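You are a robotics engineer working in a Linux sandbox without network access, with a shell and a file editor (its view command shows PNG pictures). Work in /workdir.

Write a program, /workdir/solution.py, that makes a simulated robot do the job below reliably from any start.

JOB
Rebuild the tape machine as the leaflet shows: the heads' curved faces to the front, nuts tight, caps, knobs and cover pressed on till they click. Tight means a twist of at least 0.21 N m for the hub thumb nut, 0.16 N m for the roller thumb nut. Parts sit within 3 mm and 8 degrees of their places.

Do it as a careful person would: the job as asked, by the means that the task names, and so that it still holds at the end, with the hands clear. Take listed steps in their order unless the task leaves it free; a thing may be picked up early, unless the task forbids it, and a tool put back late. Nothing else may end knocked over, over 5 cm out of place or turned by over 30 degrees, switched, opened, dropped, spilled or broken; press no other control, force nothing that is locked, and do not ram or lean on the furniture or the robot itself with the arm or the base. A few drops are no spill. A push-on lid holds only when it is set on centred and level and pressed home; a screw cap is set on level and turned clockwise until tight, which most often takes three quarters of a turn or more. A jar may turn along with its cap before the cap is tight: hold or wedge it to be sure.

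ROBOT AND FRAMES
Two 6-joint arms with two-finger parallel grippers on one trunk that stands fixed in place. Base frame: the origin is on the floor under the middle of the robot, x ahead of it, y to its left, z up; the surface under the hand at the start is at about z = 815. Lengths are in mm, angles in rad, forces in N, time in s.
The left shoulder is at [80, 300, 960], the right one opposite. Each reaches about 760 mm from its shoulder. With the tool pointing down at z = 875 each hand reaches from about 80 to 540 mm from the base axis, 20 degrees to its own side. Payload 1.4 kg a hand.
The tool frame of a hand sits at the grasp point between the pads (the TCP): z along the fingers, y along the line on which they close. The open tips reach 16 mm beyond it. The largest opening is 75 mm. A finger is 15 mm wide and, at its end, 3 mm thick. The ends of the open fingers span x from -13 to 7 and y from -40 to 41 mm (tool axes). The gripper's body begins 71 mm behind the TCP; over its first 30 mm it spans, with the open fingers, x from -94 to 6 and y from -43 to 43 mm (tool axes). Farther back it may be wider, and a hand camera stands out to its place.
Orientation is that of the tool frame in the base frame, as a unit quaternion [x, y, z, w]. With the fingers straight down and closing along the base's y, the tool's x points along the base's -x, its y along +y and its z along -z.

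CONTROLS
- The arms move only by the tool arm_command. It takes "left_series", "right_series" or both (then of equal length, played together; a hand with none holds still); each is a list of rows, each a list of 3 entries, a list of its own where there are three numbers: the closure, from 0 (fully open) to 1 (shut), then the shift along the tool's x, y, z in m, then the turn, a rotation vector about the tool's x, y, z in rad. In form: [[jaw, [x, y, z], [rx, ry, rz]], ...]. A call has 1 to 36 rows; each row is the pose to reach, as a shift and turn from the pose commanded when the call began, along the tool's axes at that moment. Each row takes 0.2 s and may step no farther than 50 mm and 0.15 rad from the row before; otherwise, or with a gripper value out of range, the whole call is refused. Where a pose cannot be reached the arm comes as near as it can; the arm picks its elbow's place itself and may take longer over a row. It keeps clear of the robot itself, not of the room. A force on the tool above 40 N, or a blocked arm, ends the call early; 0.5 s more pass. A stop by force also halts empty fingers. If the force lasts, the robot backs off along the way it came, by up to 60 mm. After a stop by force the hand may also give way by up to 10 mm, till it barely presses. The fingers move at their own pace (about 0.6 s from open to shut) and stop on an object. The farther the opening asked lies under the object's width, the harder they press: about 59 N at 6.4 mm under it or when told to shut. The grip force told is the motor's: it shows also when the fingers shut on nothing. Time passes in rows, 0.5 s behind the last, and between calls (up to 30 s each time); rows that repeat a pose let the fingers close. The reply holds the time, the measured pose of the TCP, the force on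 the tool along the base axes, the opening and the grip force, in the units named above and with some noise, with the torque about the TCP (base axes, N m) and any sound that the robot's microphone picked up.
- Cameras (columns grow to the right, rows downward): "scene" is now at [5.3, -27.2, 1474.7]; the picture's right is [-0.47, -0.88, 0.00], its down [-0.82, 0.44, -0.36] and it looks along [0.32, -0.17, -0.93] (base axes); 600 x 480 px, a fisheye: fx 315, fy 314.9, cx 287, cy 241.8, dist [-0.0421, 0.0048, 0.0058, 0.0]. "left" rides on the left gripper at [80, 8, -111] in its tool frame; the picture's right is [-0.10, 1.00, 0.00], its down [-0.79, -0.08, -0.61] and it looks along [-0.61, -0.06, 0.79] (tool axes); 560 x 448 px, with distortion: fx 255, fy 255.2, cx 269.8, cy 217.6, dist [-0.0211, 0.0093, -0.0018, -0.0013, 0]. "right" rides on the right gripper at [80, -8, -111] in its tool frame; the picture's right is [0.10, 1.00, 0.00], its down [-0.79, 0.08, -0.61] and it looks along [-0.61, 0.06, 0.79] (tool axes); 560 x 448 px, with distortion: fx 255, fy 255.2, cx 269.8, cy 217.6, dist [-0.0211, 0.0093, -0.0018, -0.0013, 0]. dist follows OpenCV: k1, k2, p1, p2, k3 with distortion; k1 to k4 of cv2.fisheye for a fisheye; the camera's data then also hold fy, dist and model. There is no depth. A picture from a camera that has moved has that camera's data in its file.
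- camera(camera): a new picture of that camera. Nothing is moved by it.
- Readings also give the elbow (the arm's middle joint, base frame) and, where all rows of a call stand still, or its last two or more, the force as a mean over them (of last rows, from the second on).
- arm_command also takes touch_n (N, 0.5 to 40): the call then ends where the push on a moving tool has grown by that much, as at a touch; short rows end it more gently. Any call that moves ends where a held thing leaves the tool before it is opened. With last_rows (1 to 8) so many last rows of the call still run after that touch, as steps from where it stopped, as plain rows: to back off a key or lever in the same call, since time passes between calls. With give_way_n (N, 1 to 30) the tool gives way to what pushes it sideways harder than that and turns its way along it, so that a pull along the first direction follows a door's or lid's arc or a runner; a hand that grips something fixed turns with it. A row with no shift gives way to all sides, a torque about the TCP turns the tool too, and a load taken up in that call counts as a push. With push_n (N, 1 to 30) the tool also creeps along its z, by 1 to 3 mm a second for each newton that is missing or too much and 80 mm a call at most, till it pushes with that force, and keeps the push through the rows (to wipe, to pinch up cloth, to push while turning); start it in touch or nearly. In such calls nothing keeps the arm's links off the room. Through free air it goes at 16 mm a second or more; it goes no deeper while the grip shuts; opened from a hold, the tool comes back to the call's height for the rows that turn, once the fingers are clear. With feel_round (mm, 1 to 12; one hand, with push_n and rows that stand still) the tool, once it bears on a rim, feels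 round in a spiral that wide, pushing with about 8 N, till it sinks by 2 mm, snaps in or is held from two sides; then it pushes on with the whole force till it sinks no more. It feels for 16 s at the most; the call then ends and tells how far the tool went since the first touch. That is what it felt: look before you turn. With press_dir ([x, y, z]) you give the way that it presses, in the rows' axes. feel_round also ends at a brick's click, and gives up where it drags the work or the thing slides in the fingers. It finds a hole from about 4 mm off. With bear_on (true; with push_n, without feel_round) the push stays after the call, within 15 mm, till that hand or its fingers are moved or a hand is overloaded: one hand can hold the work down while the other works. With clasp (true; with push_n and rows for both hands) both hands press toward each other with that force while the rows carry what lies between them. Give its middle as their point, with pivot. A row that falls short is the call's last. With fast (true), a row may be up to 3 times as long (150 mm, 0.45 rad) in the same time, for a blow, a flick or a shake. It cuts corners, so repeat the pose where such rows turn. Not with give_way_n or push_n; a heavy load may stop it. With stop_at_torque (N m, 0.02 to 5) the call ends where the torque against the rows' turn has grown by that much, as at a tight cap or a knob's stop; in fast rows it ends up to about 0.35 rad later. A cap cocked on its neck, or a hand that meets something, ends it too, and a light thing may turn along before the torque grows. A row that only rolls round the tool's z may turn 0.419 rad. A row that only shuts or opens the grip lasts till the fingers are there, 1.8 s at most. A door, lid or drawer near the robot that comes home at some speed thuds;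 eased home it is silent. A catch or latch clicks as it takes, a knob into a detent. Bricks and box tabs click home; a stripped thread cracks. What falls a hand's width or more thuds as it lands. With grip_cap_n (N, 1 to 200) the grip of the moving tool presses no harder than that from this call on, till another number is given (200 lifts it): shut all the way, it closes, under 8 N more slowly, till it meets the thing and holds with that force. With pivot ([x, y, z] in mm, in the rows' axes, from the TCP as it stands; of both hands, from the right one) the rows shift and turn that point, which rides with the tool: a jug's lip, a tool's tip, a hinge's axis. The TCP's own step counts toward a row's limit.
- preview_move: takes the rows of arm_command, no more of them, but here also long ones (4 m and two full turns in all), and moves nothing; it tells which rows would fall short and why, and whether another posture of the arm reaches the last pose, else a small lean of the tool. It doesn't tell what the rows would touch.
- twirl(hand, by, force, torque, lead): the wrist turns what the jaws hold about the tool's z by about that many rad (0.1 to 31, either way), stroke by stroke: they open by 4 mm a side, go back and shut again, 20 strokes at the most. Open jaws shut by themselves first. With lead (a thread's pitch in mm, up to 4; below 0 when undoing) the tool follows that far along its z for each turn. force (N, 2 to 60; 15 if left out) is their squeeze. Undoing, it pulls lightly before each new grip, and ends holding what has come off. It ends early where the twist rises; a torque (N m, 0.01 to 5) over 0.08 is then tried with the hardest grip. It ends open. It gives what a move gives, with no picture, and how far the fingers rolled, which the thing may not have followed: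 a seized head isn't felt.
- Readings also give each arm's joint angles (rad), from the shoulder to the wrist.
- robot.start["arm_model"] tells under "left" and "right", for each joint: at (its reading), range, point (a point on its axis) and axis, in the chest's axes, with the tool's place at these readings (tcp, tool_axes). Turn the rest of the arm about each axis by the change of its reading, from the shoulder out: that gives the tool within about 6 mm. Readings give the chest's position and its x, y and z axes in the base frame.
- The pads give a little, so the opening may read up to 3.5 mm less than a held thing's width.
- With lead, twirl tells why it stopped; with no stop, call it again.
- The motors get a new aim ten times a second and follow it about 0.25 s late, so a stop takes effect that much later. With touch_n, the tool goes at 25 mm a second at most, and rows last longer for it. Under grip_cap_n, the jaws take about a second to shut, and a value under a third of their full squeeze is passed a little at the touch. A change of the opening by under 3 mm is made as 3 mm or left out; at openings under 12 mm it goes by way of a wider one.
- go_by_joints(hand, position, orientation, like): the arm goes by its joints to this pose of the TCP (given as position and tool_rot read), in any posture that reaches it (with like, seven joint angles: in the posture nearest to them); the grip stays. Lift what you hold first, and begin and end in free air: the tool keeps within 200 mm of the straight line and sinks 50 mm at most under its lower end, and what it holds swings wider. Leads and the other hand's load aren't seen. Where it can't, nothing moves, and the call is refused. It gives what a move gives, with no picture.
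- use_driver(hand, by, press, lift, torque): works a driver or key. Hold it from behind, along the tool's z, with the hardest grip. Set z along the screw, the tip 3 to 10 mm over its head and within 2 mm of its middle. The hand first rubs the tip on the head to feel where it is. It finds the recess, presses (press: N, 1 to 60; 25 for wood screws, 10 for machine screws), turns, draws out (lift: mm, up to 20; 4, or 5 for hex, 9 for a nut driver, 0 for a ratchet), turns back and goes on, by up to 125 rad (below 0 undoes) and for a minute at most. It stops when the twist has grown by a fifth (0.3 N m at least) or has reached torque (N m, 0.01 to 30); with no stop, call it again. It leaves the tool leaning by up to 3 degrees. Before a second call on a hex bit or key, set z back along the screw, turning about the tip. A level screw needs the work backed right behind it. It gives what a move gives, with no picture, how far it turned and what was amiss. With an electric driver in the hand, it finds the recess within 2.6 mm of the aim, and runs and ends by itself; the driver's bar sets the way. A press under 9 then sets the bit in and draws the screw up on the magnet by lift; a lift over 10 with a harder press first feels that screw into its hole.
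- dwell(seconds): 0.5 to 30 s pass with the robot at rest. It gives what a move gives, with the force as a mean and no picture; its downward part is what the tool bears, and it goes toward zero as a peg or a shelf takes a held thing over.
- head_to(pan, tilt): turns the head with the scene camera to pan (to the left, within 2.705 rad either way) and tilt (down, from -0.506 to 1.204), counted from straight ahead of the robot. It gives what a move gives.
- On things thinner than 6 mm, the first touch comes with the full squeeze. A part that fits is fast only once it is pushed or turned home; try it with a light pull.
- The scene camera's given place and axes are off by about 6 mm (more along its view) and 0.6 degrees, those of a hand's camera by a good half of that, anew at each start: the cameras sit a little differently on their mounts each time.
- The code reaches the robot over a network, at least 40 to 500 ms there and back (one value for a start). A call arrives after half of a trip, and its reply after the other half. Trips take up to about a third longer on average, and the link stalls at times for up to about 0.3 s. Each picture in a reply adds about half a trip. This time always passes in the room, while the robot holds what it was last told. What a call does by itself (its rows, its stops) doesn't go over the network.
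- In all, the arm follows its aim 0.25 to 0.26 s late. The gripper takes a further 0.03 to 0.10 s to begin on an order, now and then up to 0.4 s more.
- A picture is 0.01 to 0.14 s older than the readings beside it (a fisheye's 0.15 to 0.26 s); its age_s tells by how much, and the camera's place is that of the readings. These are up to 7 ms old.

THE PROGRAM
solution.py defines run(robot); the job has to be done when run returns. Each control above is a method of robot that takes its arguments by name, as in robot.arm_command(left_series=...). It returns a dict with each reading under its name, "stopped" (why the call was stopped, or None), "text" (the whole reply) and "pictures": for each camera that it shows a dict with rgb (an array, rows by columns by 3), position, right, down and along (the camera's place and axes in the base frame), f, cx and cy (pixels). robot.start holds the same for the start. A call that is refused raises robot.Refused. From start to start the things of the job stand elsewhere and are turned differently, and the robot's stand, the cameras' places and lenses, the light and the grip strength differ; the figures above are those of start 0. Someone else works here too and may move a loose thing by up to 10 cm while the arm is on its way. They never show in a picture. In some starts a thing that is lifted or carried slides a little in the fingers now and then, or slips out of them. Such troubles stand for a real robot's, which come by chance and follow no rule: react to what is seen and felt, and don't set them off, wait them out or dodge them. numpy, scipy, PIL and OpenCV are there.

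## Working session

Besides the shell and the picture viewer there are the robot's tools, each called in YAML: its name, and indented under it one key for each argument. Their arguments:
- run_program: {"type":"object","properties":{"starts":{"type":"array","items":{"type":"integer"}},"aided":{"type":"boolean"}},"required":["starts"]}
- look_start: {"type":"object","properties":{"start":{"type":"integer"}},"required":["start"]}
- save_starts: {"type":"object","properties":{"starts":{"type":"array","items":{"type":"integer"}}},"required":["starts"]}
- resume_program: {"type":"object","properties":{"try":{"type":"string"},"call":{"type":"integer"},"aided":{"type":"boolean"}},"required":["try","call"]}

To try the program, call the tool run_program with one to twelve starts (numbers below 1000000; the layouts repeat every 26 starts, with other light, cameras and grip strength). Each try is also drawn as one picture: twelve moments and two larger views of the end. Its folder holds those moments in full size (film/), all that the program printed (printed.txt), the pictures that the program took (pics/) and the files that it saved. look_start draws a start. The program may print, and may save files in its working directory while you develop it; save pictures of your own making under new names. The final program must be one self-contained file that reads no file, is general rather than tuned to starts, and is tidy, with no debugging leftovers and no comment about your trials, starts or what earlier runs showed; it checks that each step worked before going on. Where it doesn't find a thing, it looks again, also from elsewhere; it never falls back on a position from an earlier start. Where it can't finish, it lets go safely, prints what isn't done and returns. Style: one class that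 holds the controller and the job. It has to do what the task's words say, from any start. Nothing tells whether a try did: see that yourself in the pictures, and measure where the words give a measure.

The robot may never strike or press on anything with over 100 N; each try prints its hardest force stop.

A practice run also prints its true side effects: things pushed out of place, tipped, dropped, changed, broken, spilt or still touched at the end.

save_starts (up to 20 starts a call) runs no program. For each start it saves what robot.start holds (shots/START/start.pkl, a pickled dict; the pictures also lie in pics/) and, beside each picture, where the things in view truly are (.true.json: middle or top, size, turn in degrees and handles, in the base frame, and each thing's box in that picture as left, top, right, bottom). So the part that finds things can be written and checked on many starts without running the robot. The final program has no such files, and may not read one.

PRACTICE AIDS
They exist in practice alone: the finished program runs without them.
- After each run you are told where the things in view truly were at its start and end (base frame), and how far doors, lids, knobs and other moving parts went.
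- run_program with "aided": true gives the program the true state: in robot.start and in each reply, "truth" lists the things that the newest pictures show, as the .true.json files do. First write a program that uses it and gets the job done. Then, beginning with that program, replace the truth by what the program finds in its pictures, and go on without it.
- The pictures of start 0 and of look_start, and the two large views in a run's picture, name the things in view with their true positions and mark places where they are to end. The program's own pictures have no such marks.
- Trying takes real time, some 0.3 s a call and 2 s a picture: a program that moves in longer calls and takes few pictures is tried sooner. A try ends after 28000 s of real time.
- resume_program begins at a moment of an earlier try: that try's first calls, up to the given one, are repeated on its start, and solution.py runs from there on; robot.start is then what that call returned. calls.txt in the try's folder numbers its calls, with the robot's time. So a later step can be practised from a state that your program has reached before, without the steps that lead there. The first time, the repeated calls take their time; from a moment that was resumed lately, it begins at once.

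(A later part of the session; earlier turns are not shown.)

```bash
cd /workdir/dev; cat src/60_plan.py src/80_job.py
```

```text
    # ------------------------------------------------------------------------------------------------------ planning

    def solids(self, without=None, fixed=True):
        return self.fixtures * fixed + [solid for part in self.parts if part is not without and part.in_hand is None
                                        for solid in part_solids(part.kind, part.pose)]

    def solids_at_turn(self, part):
        """The solids as they will stand when the leaflet comes to a part."""
        names = list(SEATS)
        turn = names.index(part.kind.name)
        return (self.fixtures + [solid for name in names[:turn] for seat in SEATS[name] for solid in part_solids(KINDS[name], pose(seat))]
                + [solid for other in self.parts if other is not part and other.in_hand is None and names.index(other.kind.name) >= turn
                   for solid in part_solids(other.kind, other.pose)])

    def reaches(self, places):
        """How far places are from each arm's foot, on the level."""
        return np.array([np.linalg.norm((places - carried(arm.base, arm.foot[None]))[:, :2], axis=1) for arm in self.arms.values()])

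    def walls(self):
        return [solid for solid in self.fixtures if solid[7] > TABLE + 30 and solid[4] > 100]

    @staticmethod
    def clearance(arm, angles, opening, solids, load=None, most=12.0):
        """How near the arm, the hand and points that it carries come to any solid.  Fingertips may go nearer to tops."""
        tools = true_tool(arm, angles)
        fingers = FINGER_POINTS[:, :3] + vectors(0, np.multiply.outer(opening, FINGER_POINTS[:, 3] / 2), 0)
        points = carried(tools, fingers) + np.outer(FINGER_POINTS[:, 2] > -1, 3 * UP)
        if load is not None:
            points = np.concatenate([points, carried(tools, load) + 3 * UP], -2)
        joints = carried(arm.base, arm_frames(arm, angles)[1])
        links = np.einsum("lj,njk->nlk", [[0, 1, 0, 0], [0, .6, .4, 0], [0, .3, .7, 0], [0, 0, 1, 0], [0, 0, 0, 1]], joints)
        gaps = distances(np.concatenate([carried(tools, HAND_BALLS[:, :3]), links], -2), solids, most + 45)
        return np.min([distances(points, solids, most).min(-1), (gaps - np.r_[HAND_BALLS[:, 3], [45] * 5]).min(-1),
                       body_room(arm, angles) - 1], 0)

    def rate(self, arm, tools, outs, openings, solids, limits=np.inf):
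        """The cost of having the tool at poses and of leaving them by the ways out; endless where it is over the limits."""
        angles, away = angles_for(arm, tools), angles_for(arm, pose(outs) @ tools)
        room = np.minimum(joint_room(arm, angles), joint_room(arm, away))
        costs = (np.maximum(0.3 - room, 0) / 0.13) ** 2 + 2 * (1 + tools[:, 2, 2]) + 0.15 * angles[:, 5] ** 2
        open_ = np.flatnonzero((room > 0.03) & (costs < limits))
        gaps, openings = np.zeros(len(tools)), np.broadcast_to(openings, len(tools))
        gaps[open_] = 12
        for share in (0.0, 1.0, 0.3, 0.6):
            if len(open_):
                way = angles[open_] + share * (away - angles)[open_]
                gaps[open_] = np.minimum(gaps[open_], self.clearance(arm, way, openings[open_], solids))
                open_ = open_[gaps[open_] > LEAST_GAP]
        return np.where(gaps > LEAST_GAP, costs + (np.maximum(7 - gaps, 0) / 2.2) ** 2, np.inf)

    def picks(self, kind, frame, solids, most=1e3, styles=STYLES):
        """The best grips on a standing part, one for each hand and way of holding it."""
        heading, pitch = (a.ravel() for a in np.meshgrid(HEADINGS, PITCHES))
        sides = np.round(heading / (np.pi / 2), 2) % 4 * bool(kind.box)
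        middle, best = frame[:3, 3] + kind.height / 2 * UP, {}
        for style in styles:
            limit = min([pick.cost + RELAY_COST for pick in best.values()] + [most])
            if style.cost > limit - 3:
                break
            tools, outs, widths, firm = holds(kind, heading, pitch, style)
            openings = widths + style.spare + 3 * (sides % 1 > 0)
            extra = np.where(firm & (openings <= FULL_OPENING), style.cost + 3 * (sides % 1 > 0), np.inf)
            tools_there, outs = frame @ tools, outs @ frame[:3, :3].T
            for arm in self.arms.values():
                blind = ~unblocked(middle, (tools_there @ arm.mount)[:, :3, 3] + outs, self.walls())
                costs = self.rate(arm, tools_there, outs, openings, solids, limit - extra) + extra + 2 * blind
                for i in np.flatnonzero(costs < limit):
                    key = (arm.hand, sides[i], pitch[i], style.lean, style.shift, style.shallow)
                    if key not in best or costs[i] < best[key].cost:
                        best[key] = Record(arm=arm, cost=costs[i], hold=tools[i], out=outs[i], width=widths[i], blind=blind[i],
                                           opening=openings[i], shift=style.shift, weak=style.shallow or abs(style.shift) == 1,
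                                           square=sides[i] % 1 == 0 and style.lean == 0)
        return sorted(best.values(), key=lambda pick: pick.cost)

    def best_put(self, arm, hold, width, frames, rise, solids, extra=0.0):
        """Of a part's possible poses, the one that a hand with this hold sets it in best."""
        costs = self.rate(arm, frames @ hold, np.tile(rise * UP, (len(frames), 1)), width + 6, solids) + extra
        return Record(cost=costs.min(), frame=frames[np.argmin(costs)])

    def best_seating(self, arm, hold, width, kind, seat, solids):
        if kind is not kind.upright:
            return Record(cost=0 if abs((inverse(kind.attitude) @ hold)[2, 1]) < 0.1 else np.inf)
        yaws = {"head cover": [0, np.pi]}.get(kind.name, [0] if kind.box else HEADINGS)
        grazing = (max(0.0, pitch_of(hold) - 0.4) / 0.16) ** 2
        return self.best_put(arm, hold, width, seat @ pose(axes=about(2, yaws)), entry_height(seat) + 8, solids, grazing)

    def direct_move(self, picks, kind, seat, solids):
        """The cheapest of the grips that let a part be seated as it is held."""
        best = Record(cost=np.inf, pick=None, direct=True)
        for pick in picks:
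            if pick.square and pick.cost < best.cost:
                cost = pick.cost + 9 * pick.weak + self.best_seating(pick.arm, pick.hold, pick.width, kind, seat, solids).cost
                if cost < best.cost:
                    best = Record(cost=cost, pick=pick, direct=True)
        return best

    def free_spots(self, radius, solids, near, panel=True, count=12):
        """The best places on the table, and on the panel, to stand something of a radius on."""
        spots = np.vstack([plan_grid((-240, -440), (160, 441), 20, TABLE).reshape(-1, 3)]
                          + [plan_grid((-100, -170), (105, 171), 10, 0.0).reshape(-1, 3)] * panel)
        room = distances(spots + 2.5 * UP, [solid for solid in solids if solid[7] > 2 or TABLE < solid[7] < 0], 70)
        room = np.minimum(room, np.where(spots[:, 2] == 0, (DECK_HALF - (0, 12) - np.abs(spots[:, :2])).min(1) + 12,
                                         distances(spots + 5 * UP, self.fixtures[:1], 200) - 30)) - min(radius, 30)
        unseen = np.vstack([self.spots[~self.surveyed], 1e4 * UP])
        room[~self.on_table(spots, 80) | (spots[:, 2] < 0) & (cKDTree(unseen).query(spots)[0] < 40 + radius)] = 0
        reaches = self.reaches(spots)
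        costs = (np.maximum((reaches.max(0) if panel else reaches.min(0)) - 440, 0) / 40 + np.maximum(30 - room, 0) / 6
                 + (spots[:, 2] < 0) + np.linalg.norm(spots - near, axis=1) / 300)
        chosen = []
        for i in np.argsort(costs):
            if room[i] > 12 and len(chosen) < count and all(np.linalg.norm(spots[i] - other) > 280 / count ** 0.5 for other in chosen):
                chosen.append(spots[i])
        return np.reshape(chosen, (-1, 3))

    def waiting_places(self, part, seat, panel=True, raker=None, keep_free=()):
        """Poses from which a part is easily taken to its seat, or by a given hand as a rake, and what that costs."""
        kind, solids = part.kind, self.solids(without=part)
        spots = self.free_spots((kind.box or [kind.radius])[0] + 3, [*solids, *keep_free], seat[:3, 3], panel,
                                70 if kind.upright is COVER else 12)
        frames = pose(spots[:, None], about(2, HEADINGS[::2 if raker else 6] if kind.box else [0.0])).reshape(-1, 4, 4)
        hulls, low = carried(frames, part_hull(kind)), frames[:, 2, 3] < 0
        gaps = [distances(hulls + 2.5 * UP, [solid for solid in solids if solid[7] > level + 2]).min(1) for level in (TABLE, 0)]
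        frames = frames[np.where(low, gaps[0] > 8, (gaps[1] > 8) & (np.abs(hulls[..., :2]) < DECK_HALF - (0, 13)).all((1, 2)))]
        if not len(frames):
            raise Trouble(f"there is no room to stand the {kind.name}")
        if raker:
            plain = np.min([self.rake_costs(raker, frames, solids, pitch) for pitch in (0.0, 0.4)], (0, 2))
            far = 40 + self.reaches(frames[:, :3, 3])[HANDS.index(raker.hand)] / 10
            return frames, np.min([self.rake_costs(raker, frames, solids).min(1), 12 + plain, far], 0)
        onward = []
        for frame in frames:
            picks = self.picks(kind, frame, solids, styles=STYLES[:1])
            onward.append(min(self.direct_move(picks, kind, seat, solids).cost, 14 + picks[0].cost if picks else 30) + 0.5 * (frame[2, 3] < 0))
        turns = pose(axes=about(2, (0, 0.26, -0.26) if kind.box else HEADINGS[::2]))
        return (frames[:, None] @ turns).reshape(-1, 4, 4), np.repeat(onward, len(turns))

    def relay_move(self, part, picks, seat, **options):
        """The cheapest of the grips that let a part be stood in a waiting place."""
        best, solids = Record(cost=np.inf, pick=None, direct=False), self.solids(without=part)
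        frames, onward = self.waiting_places(part, seat, **options)
        for pick in picks[:20]:
            if pick.cost + onward.min() < best.cost:
                put = self.best_put(pick.arm, pick.hold, pick.width, frames, part.kind.height + 10, solids, onward)
                if pick.cost + put.cost < best.cost:
                    best = Record(cost=pick.cost + put.cost, pick=pick, direct=False, frame=put.frame)
        return best

    def plan_move(self, part, seat):
        """The grip for a part's next move: to its seat, or to a place from which it can be taken there better."""
        solids = self.solids(without=part)
        picks = self.picks(part.kind, part.pose, solids)
        plan, detour = self.direct_move(picks, part.kind, seat, solids), RELAY_COST * (1 + part.moves)
        if picks and picks[0].cost + detour + 2 < plan.cost:
            relay = self.relay_move(part, picks, seat)
            if relay.cost + detour < plan.cost:
                return relay
        return plan

    @staticmethod
    def climb(arm, path, height, gaps_at):
        """Lengthen a path of joint angles till the tool is at a height, each step as clear of things as can be."""
        for _ in range(50):
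            tool = true_tool(arm, path[-1])
            if tool[2, 3] >= height:
                break
            options = angles_for(arm, pose(CLIMB_STEPS[:, :3]) @ tool @ from_twist(CLIMB_STEPS * (0, 0, 0, 1, 1, 1)))
            scores = (CLIMB_STEPS[:, 2] - 25 * np.abs(CLIMB_STEPS[:, 3:]).sum(1)
                      - 100 * np.maximum(0.1 - joint_room(arm, options), 0))
            if np.argmax(scores) or gaps_at(options[:1])[0] < 10:
                scores += 2 * np.minimum(gaps_at(options), 10)
            path.append(options[np.argmax(scores)])

    def travel(self, arm, goal, jaw=None):
        """Take the tool to a pose through free air.  It comes from above, which leaves the joints the same lag each time.

        The jaws go to a new opening only when they have left the place where they stood.
        """
        jaw = arm.jaw if jaw is None else jaw
        solids, opening, load = self.solids(), max(jaw, arm.jaw, arm.opening), self.load_points(arm)

        def gaps_at(angles):
            return self.clearance(arm, np.asarray(angles), opening, solids, load, 22)

        up, down, best = [arm_angles(arm, arm.aim)], [angles_for(arm, goal)], (-np.inf, None, 0)
        self.climb(arm, down, goal[2, 3] + 12, gaps_at)
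        for height in (-10, 50, 80, 105, 130, 160, 200, 250):
            for way in (up, down):
                self.climb(arm, way, height, gaps_at)
            crossing = np.linspace(up[-1], down[-1], 40)
            places, gaps = true_tool(arm, crossing)[:, :3, 3], gaps_at(crossing)
            wanted = np.min([np.minimum(gaps[end] - 1 + 0.2 * np.linalg.norm((places - places[end])[:, :2], axis=1), 20)
                             for end in (0, -1)], 0)
            score = min((gaps - wanted).min(), 0) + 100 * min(gaps.min() - min(gaps[0], gaps[-1], 3), 0)
            if score > best[0]:
                best = (score, np.vstack([up, crossing, down[::-1]]), len(up))
            if score == 0:
                break
        _, path, risen = best
        gaps = gaps_at(path)
        if gaps[risen:].min() < min(gaps[0], gaps[-1], 1.5) - 1.5:
            raise Trouble("there is no free way for the hand")
        arm.offset, arm.fell_short, paces = np.eye(4), False, np.clip(2.2 * gaps, 10, 45)
        if jaw != arm.jaw:
            places = true_tool(arm, path)[:, :3, 3]
            away = np.argmax(np.r_[np.linalg.norm(places[:-1] - places[0], axis=1) > 25, True])
            self.follow(arm, path[:away], paces[:away], wait=False)
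            arm.jaw, path, paces = jaw, path[away:], paces[away:]
        self.follow(arm, path, paces)
        if arm.fell_short or np.linalg.norm((arm.aim - arm.reading)[:3, 3]) > 12:
            arm.aim = arm.told = arm.reading
            self.move_straight(arm, goal, 12)

    def use(self, arm):
        self.working = arm
        for other in self.arms.values():
            if other is not arm:
                self.park(other)

    def park(self, arm):
        goal = self.parking_angles(arm)
        if np.abs(arm.angles - goal).max() > 0.1:
            self.travel(arm, true_tool(arm, goal))

    # -------------------------------------------------------------------------------------------------------- the job

    def get_ready(self):
        """Find the machine and the parts, and let each arm learn its errors from pictures of the deck."""
        for arm in self.arms.values():
            self.follow(arm, np.linspace(arm.angles, self.parking_angles(arm), 25)[1:])
        self.find_deck()
        self.survey_with_head()
        for arm in self.arms.values():
            self.use(arm)
            foot = carried(arm.base, arm.foot[None])[0] * (1, 1, 0)
            distance, bearing = np.linalg.norm(foot), np.arctan2(-foot[1], -foot[0])
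            for out, height, turn, pitch in ((480, 150, 0, 0.3), (440, 120, -0.7, 0.1), (400, 120, 0.7, -0.1)):
                place = foot * (1 - min(out, distance + (out - 480) * 0.75) / distance) + height * UP
                tools = pose(place, tool_axes(bearing + turn * arm.side, pitch + np.arange(10) * 0.06))
                self.travel(arm, tools[np.argmax(joint_room(arm, angles_for(arm, tools)) > 0.03)])
                self.observe(self.look(arm))
            if len(arm.sightings) < 2:
                raise Trouble(f"the {arm.hand} hand's camera does not see the deck")

    def choose(self, kind, seats):
        """The part and the seat to go on with.  Where one is missing, look for it first.  One that was in hand is surely real."""
        if len(self.loose_parts(kind)) < (len(seats) if kind in self.lost else 1):
            self.take_stock(kind)

        def cost(part, seat):
            if part.seat is not None:
                return -np.inf if part.seat is seat else np.inf
            side = seat[1, 3] - np.mean([other[1, 3] for other in seats])
            return (-side * part.pose[1, 3] / 100 + 100 * part.moves - 800 * part.handled - 300 * min(part.sharpness, 0.3)
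                    + 150 * (self.working.side * carried(self.deck, part.pose[None, :3, 3])[0, 1] < 0))

        return min(((part, seat) for part in self.loose_parts(kind) for seat in seats), key=lambda pair: cost(*pair))

    def advance(self, part, seat):
        """Take a part one move nearer to being fitted."""
        if self.holder():
            self.stow(self.holder())
            return
        kind, off = part.kind, (part.pose - seat)[:3, 3]
        on_post = part.seat is seat and np.hypot(*off[:2]) < 1.5 and off[2] < (2.8 if kind is COVER else entry_height(seat) - 1)
        if on_post and kind.fit == "screw":
            part.seated = self.tighten(part)
            return
        if on_post and kind.fit == "click" and part.failures < 3:
            part.failures += 1
            part.seated = self.press_home(part)
            return
        if self.in_doubt(part):
            self.examine(part)
            return
        plan = self.plan_move(part, seat)
        say('==',kind.name,kind.attitude[2,:3].round().astype(int) if kind is not kind.upright else '',self.robot.t,len(self.robot.log),part.pose[:2,3].round(),plan.direct,plan.pick and (plan.pick.arm.hand,round(plan.pick.cost,1),round(plan.cost,1),'pitch',pitch_of(plan.pick.hold).round(1),'blind'*bool(plan.pick.blind))) #DBG
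        if plan.pick is None:
            part.moves += 1
            part.passed_over = part.moves == 3 and not part.handled
            self.observe(self.look_at(part))
            if part.seat is None:
                part.handy, part.failures = False, 0
                self.clear_awkward_parts()
            raise Trouble(f"no hand could take hold of the {kind.name}")
        if not self.approach(part, plan.pick):
            say('  changed',part.kind.name,part.pose[:2,3].round()) #DBG
            return
        self.pick_up(part, plan.pick)
        arm = plan.pick.arm
        if not plan.direct:
            self.put_down(arm, plan.frame)
        elif kind is not kind.upright:
            part.kind, part.in_hand, part.suspect = kind.upright, part.in_hand @ kind.attitude, True
            self.stow(arm)
        elif arm.opening < arm.width - 4 and not part.moves:
            self.stow(arm)
        else:
            self.set_on_post(arm, seat)
            part.failures = 0
            part.seated = self.sits_home(arm, part) and (kind.fit == "loose" or kind.fit == "click" and self.clicked)

    def free_hand(self, arm, keep, **options):
        """Stand a part that is still held in a safe place, unless it is of the kind to keep, and let go of anything else."""
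        part = arm.load
        self.send(arm, arm.aim[None], may_stop=True)
        if part and arm.opening < 5:
            arm.load = None
            self.forget(part, part.pose, self.tool(arm))
        elif part and part.kind is not keep:
            for seat in pose(SEATS[part.kind.name]):
                above = (self.held_pose(arm) - seat)[:3, 3]
                if np.hypot(*above[:2]) < 15 and above[2] < entry_height(seat) + 5:
                    self.move_straight(arm, raised(self.relaxed(arm), entry_height(seat) + 20 - above[2]), 12)
            self.stow(arm, **options)
        elif not part and arm.jaw == 0 and arm.opening > 5:
            self.set_jaw(arm, arm.opening + 9, wait=False)
            self.move_straight(arm, raised(self.aimed(arm), 25), 15)

    def recover(self, trouble, keep=None, **options):
        """Get ready to go on after a mishap."""
        if trouble:
            print(f"Trying again: {trouble}.")
        for arm in self.arms.values():
            for _ in range(3):
                with suppress(*MISHAPS):
                    self.free_hand(arm, keep, **options)
                    break

    def fit_all(self, kind, seats):
        """Fit the parts of one kind, trying again after each mishap."""
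        for _ in range(20 * len(seats)):
            part, seat = self.choose(kind, seats)
            try:
                self.advance(part, seat)
            except MISHAPS as trouble:
                say('  TROUBLE',self.robot.t,trouble if isinstance(trouble,Trouble) else traceback.format_exc()) #DBG
                if part.in_hand is not None:
                    part.suspect = True
                    self.lost.add(kind)
                self.recover(trouble)
            if part.seated:
                seats = [other for other in seats if other is not seat]
            if not seats:
                return
        raise Trouble(f"the {kind.name} could not be fitted")

    def do_step(self, name, places, height):
        """One step of the leaflet.  Before the cover is given up as a rake, all that is left is looked over once more."""
        if KINDS[name] is COVER:
            self.survey_with_head()
            for part in self.parts:
                part.handy, part.failures = False, 0
            self.clear_awkward_parts()
        self.fit_all(KINDS[name], [pose((*place, height)) for place in places])

    def run(self):
        steps = list(LEAFLET_STEPS)
        try:
            self.get_ready()
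            self.clear_awkward_parts()
            while steps:
                self.do_step(*steps[0])
                steps.pop(0)
            print("The tape machine is rebuilt.")
        except MISHAPS as trouble:
            print(f"Stopped: {trouble}.  Not done: {', '.join(name for name, _, _ in steps)}.")
            self.recover(None)
        for arm in self.arms.values():
            with suppress(*MISHAPS):
                self.park(arm)


def run(robot):
    TapeMachineJob(robot).run()
```

run_program:
  starts: [313,317,315,322]
  aided: true

```text
start 313: the program ran to its end; ended at 1859 s after 744 calls; force stops 1, the hardest at 40 N; side effects: none; picture: runs/044_start313/film.png
truly, at the start (base frame, mm): reel table middle [314.0, 97.0, 747.0], turned 26.0 degrees; hub adaptor middle [698.0, 139.0, 753.0], turned -23.0 degrees; guide roller middle [342.0, -13.0, 750.0], turned -95.0 degrees; reel table middle [654.0, -186.0, 747.0], turned -106.0 degrees; hub adaptor middle [655.0, -319.0, 753.0], turned -74.0 degrees; guide roller middle [329.0, -713.0, 750.0], turned -53.0 degrees; erase head middle [414.0, 71.0, 751.0], turned -78.0 degrees; record head middle [300.0, -79.0, 751.0], turned -91.0 degrees; playback head middle [542.0, -44.0, 751.0], turned -84.0 degrees; capstan sleeve middle [533.0, 237.0, 752.0], turned 85.0 degrees; pinch roller middle [429.0, -526.0, 750.0], turned -41.0 degrees; hub thumb nut middle [418.0, -56.0, 748.0], turned -118.0 degrees; roller cap middle [521.0, 141.0, 747.0], turned -51.0 degrees; level knob middle [448.0, 167.0, 750.0], turned -7.0 degrees; hub thumb nut middle [616.0, -487.0, 748.0], turned -77.0 degrees; level knob middle [347.0, -655.0, 750.0], turned 81.0 degrees
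truly, at the end (base frame, mm): reel table middle [530.0, -163.0, 822.0], turned -11.0 degrees; hub adaptor middle [530.0, -163.0, 842.0], turned -68.0 degrees; guide roller middle [430.0, -123.0, 825.0], turned -117.0 degrees; reel table middle [530.0, -393.0, 822.0], turned -100.0 degrees; hub adaptor middle [530.0, -393.0, 842.0], turned -120.0 degrees; guide roller middle [430.0, -433.0, 825.0], turned -47.0 degrees; erase head middle [433.0, -244.0, 831.0], turned -90.0 degrees; pinch roller middle [409.0, -372.0, 825.0], turned 0.0 degrees; hub thumb nut middle [530.0, -393.0, 863.0], turned -124.0 degrees; roller cap middle [430.0, -123.0, 843.0], turned -81.0 degrees; level knob middle [377.0, -153.0, 827.0], turned -37.0 degrees; hub thumb nut middle [530.0, -163.0, 863.0], turned -25.0 degrees; level knob middle [377.0, -208.0, 827.0], turned 157.0 degrees; head cover middle [435.0, -278.0, 832.0], turned -90.0 degrees; roller thumb nut middle [409.0, -372.0, 843.0], turned -44.0 degrees; tape machine deck record key middle [349.0, -419.0, 785.0], slid to -0.0 (shut 0.0, open 2.0)
truly, parts that move: tape machine deck record key slides from 0 (shut) to 2 (open) mm: -0 at the start, -0 to -0 on the way, -0 at the end

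start 317: the program ran to its end; ended at 1903 s after 672 calls; force stops 0; side effects: none; picture: runs/044_start317/film.png
truly, at the start (base frame, mm): hub adaptor middle [268.0, 631.0, 753.0], turned 153.0 degrees; guide roller middle [471.0, 645.0, 750.0], turned -2.0 degrees; reel table middle [548.0, -230.0, 747.0], turned 47.0 degrees; hub adaptor middle [270.0, 50.0, 753.0], turned 11.0 degrees; erase head middle [358.0, 484.0, 751.0], turned -103.0 degrees; record head middle [246.0, 303.0, 751.0], turned -150.0 degrees; playback head middle [308.0, 390.0, 751.0], turned -105.0 degrees; capstan sleeve middle [290.0, 560.0, 752.0], turned -124.0 degrees; pinch roller middle [446.0, -302.0, 750.0], turned 168.0 degrees; level knob middle [422.0, 544.0, 750.0], turned -30.0 degrees; hub thumb nut middle [515.0, -105.0, 748.0], turned -83.0 degrees; roller cap middle [445.0, -228.0, 747.0], turned 136.0 degrees; level knob middle [370.0, -246.0, 750.0], turned -73.0 degrees; head cover middle [267.0, -148.0, 757.0], turned 41.0 degrees; roller thumb nut middle [369.0, -176.0, 748.0], turned -120.0 degrees; tape machine deck rewind key middle [299.0, 127.0, 785.0], slid to -0.0 (shut 0.0, open 2.0)
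truly, at the end (base frame, mm): reel table middle [480.0, 287.0, 822.0], turned -60.0 degrees; hub adaptor middle [480.0, 287.0, 842.0], turned 90.0 degrees; guide roller middle [380.0, 327.0, 825.0], turned -40.0 degrees; reel table middle [480.0, 57.0, 822.0], turned 85.0 degrees; hub adaptor middle [480.0, 57.0, 842.0], turned -118.0 degrees; guide roller middle [380.0, 17.0, 825.0], turned -84.0 degrees; capstan sleeve middle [397.0, 84.0, 827.0], turned 179.0 degrees; pinch roller middle [359.0, 78.0, 825.0], turned -140.0 degrees; hub thumb nut middle [480.0, 287.0, 863.0], turned 83.0 degrees; roller cap middle [380.0, 327.0, 843.0], turned -109.0 degrees; level knob middle [327.0, 297.0, 827.0], turned -67.0 degrees; hub thumb nut middle [480.0, 57.0, 863.0], turned -69.0 degrees; roller cap middle [380.0, 17.0, 843.0], turned 165.0 degrees; level knob middle [327.0, 242.0, 827.0], turned -21.0 degrees; head cover middle [385.0, 172.0, 832.0], turned -90.0 degrees; roller thumb nut middle [359.0, 78.0, 843.0], turned -90.0 degrees
truly, parts that move: tape machine deck rewind key slides from 0 (shut) to 2 (open) mm: -0 at the start, -0 to -0 on the way, -0 at the end; tape machine deck record key slides from 0 (shut) to 2 (open) mm: -0 at the start, -0 to -0 on the way, -0 at the end

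start 315: the program ran to its end; ended at 1296 s after 500 calls; force stops 0; side effects: none; picture: runs/044_start315/film.png
truly, at the start (base frame, mm): reel table middle [501.0, 514.0, 747.0], turned 3.0 degrees; hub adaptor middle [662.0, 263.0, 753.0], turned 119.0 degrees; guide roller middle [618.0, 490.0, 750.0], turned -142.0 degrees; reel table middle [703.0, -210.0, 747.0], turned -161.0 degrees; hub adaptor middle [455.0, -236.0, 753.0], turned -22.0 degrees; guide roller middle [381.0, -121.0, 750.0], turned 100.0 degrees; erase head middle [358.0, 209.0, 751.0], turned -57.0 degrees; record head middle [378.0, 150.0, 751.0], turned 162.0 degrees; playback head middle [420.0, 251.0, 751.0], turned -92.0 degrees; capstan sleeve middle [553.0, 390.0, 752.0], turned -72.0 degrees; pinch roller middle [378.0, -17.0, 750.0], turned 10.0 degrees; hub thumb nut middle [497.0, 326.0, 748.0], turned -59.0 degrees; level knob middle [457.0, 391.0, 750.0], turned -93.0 degrees; hub thumb nut middle [629.0, -269.0, 748.0], turned -65.0 degrees; roller cap middle [619.0, -451.0, 747.0], turned -90.0 degrees; level knob middle [563.0, -277.0, 750.0], turned -76.0 degrees
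truly, at the end (base frame, mm): reel table middle [580.0, 137.0, 822.0], turned -41.0 degrees; hub adaptor middle [580.0, 137.0, 842.0], turned 125.0 degrees; guide roller middle [480.0, 177.0, 825.0], turned 179.0 degrees; reel table middle [579.0, -93.0, 822.0], turned 177.0 degrees; hub adaptor middle [580.0, -93.0, 842.0], turned -15.0 degrees; guide roller middle [480.0, -133.0, 825.0], turned 122.0 degrees; capstan sleeve middle [497.0, -66.0, 827.0], turned -144.0 degrees; pinch roller middle [459.0, -72.0, 825.0], turned 40.0 degrees; hub thumb nut middle [580.0, 137.0, 863.0], turned -98.0 degrees; roller cap middle [480.0, 177.0, 843.0], turned -13.0 degrees; level knob middle [427.0, 147.0, 827.0], turned -123.0 degrees; hub thumb nut middle [580.0, -93.0, 863.0], turned -65.0 degrees; roller cap middle [480.0, -133.0, 843.0], turned -52.0 degrees; level knob middle [427.0, 92.0, 827.0], turned -32.0 degrees; head cover middle [485.0, 22.0, 832.0], turned -90.0 degrees; roller thumb nut middle [459.0, -72.0, 843.0], turned -49.0 degrees

start 322: the program ran to its end; ended at 1423 s after 535 calls; force stops 0; side effects: none; picture: runs/044_start322/film.png
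truly, at the start (base frame, mm): reel table middle [476.0, 362.0, 747.0], turned 176.0 degrees; hub adaptor middle [502.0, 479.0, 753.0], turned 61.0 degrees; guide roller middle [320.0, 586.0, 750.0], turned -69.0 degrees; reel table middle [516.0, -295.0, 747.0], turned 92.0 degrees; hub adaptor middle [486.0, -182.0, 753.0], turned -170.0 degrees; guide roller middle [230.0, 61.0, 750.0], turned -57.0 degrees; erase head middle [300.0, 423.0, 751.0], turned -89.0 degrees; record head middle [231.0, 379.0, 751.0], turned -96.0 degrees; playback head middle [284.0, 353.0, 751.0], turned -56.0 degrees; capstan sleeve middle [374.0, 300.0, 752.0], turned -120.0 degrees; pinch roller middle [324.0, -402.0, 750.0], turned 70.0 degrees; hub thumb nut middle [331.0, 291.0, 748.0], turned -93.0 degrees; roller cap middle [413.0, 492.0, 747.0], turned 66.0 degrees; level knob middle [235.0, 459.0, 750.0], turned 169.0 degrees; hub thumb nut middle [370.0, -154.0, 748.0], turned -104.0 degrees; roller cap middle [476.0, -354.0, 747.0], turned -87.0 degrees
truly, at the end (base frame, mm): reel table middle [430.0, 187.0, 822.0], turned 161.0 degrees; hub adaptor middle [430.0, 187.0, 842.0], turned 22.0 degrees; guide roller middle [330.0, 227.0, 825.0], turned -136.0 degrees; reel table middle [430.0, -43.0, 822.0], turned 130.0 degrees; hub adaptor middle [430.0, -43.0, 842.0], turned -96.0 degrees; guide roller middle [330.0, -84.0, 825.0], turned -7.0 degrees; capstan sleeve middle [347.0, -16.0, 827.0], turned 180.0 degrees; pinch roller middle [309.0, -22.0, 825.0], turned 137.0 degrees; hub thumb nut middle [430.0, 187.0, 863.0], turned 106.0 degrees; roller cap middle [330.0, 227.0, 843.0], turned 20.0 degrees; level knob middle [277.0, 197.0, 827.0], turned 94.0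 degrees; hub thumb nut middle [430.0, -43.0, 863.0], turned -92.0 degrees; roller cap middle [330.0, -83.0, 843.0], turned -39.0 degrees; level knob middle [277.0, 142.0, 827.0], turned 51.0 degrees; head cover middle [335.0, 72.0, 832.0], turned -90.0 degrees; roller thumb nut middle [309.0, -22.0, 843.0], turned 10.0 degrees
```

```bash
cd /workdir/dev; for s in 313 317 315 322; do echo "--- $s"; cat ../runs/044_start$s/printed.txt | head -20; grep -E "TROUBLE|FAILED|END|READY" ../runs/044_start$s/out.txt | cut -c1-160; done; grep -n -i "stop" ../runs/044_start313/calls.txt | grep -i force | head -5 | cut -c1-300; cat t109.py
```

```text
--- 313
  TROUBLE 147.3 what the fingers met is not as wide as the reel table
  TROUBLE 203.4 stopped in row 4 (right hand): the force on the tool passed its limit at 40 N (the readings are from after the stop); the commanded pose is now 
READY 305.6 1 MISS reel table[180  92]; off pinch roller 13; MISS hub thumb nut[ 142 -209]; MISS head cover[-125 -288]; EXTRA head cover[ -37 -423]; EXTRA hub t
  TROUBLE 1340.8 what the fingers met is not as wide as the hub adaptor
  TROUBLE 1394.5 the fingers did not come down round the hub adaptor
END 1858.9
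--- 317
  TROUBLE 354.2 the head cover did not come down behind the guide roller
READY 409.0 5 MISS hub adaptor[-154 -122]; MISS head cover[-157 -320]; MISS guide roller[140   6]; EXTRA hub adaptor[  -1 -299]; EXTRA head cover[-139  318]; EX
  TROUBLE 601.1 the playback head does not sit well in the fingers
  TROUBLE 1076.2 no hand could take hold of the head cover
  TROUBLE 1087.6 no hand could take hold of the head cover
  TROUBLE 1104.1 no hand could take hold of the head cover
  TROUBLE 1119.3 no hand could take hold of the head cover
END 1902.7
--- 315
READY 81.2 3 
  TROUBLE 587.1 what the fingers met is not as wide as the guide roller
END 1295.8
--- 322
READY 279.0 10 MISS guide roller[-144  -11]; MISS head cover[-160 -326]; EXTRA guide roller[-142 -281]; EXTRA head cover[ -80 -339]; EXTRA head cover[-213 -386]
END 1423.1
"""montage of the last hand picture of some runs: t109.py RUN starts..."""
import sys,glob
from PIL import Image,ImageDraw
run=sys.argv[1]; ims=[]
for s in sys.argv[2:]:
    fs=sorted(f for f in glob.glob(f'../runs/{run}_start{s}/pics/*.png')+glob.glob(f'../runs/{run}_start{s}/pics/*.jpg') if 'scene' not in f)
    im=Image.open(fs[-1]).convert('RGB').rotate(180).resize((420,336)); ImageDraw.Draw(im).text((4,4),s,fill=(255,255,0)); ims.append(im)
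W=4; M=Image.new('RGB',(420*W,336*((len(ims)+W-1)//W)))
for i,im in enumerate(ims): M.paste(im,(420*(i%W),336*(i//W)))
M.save('m.png')
```

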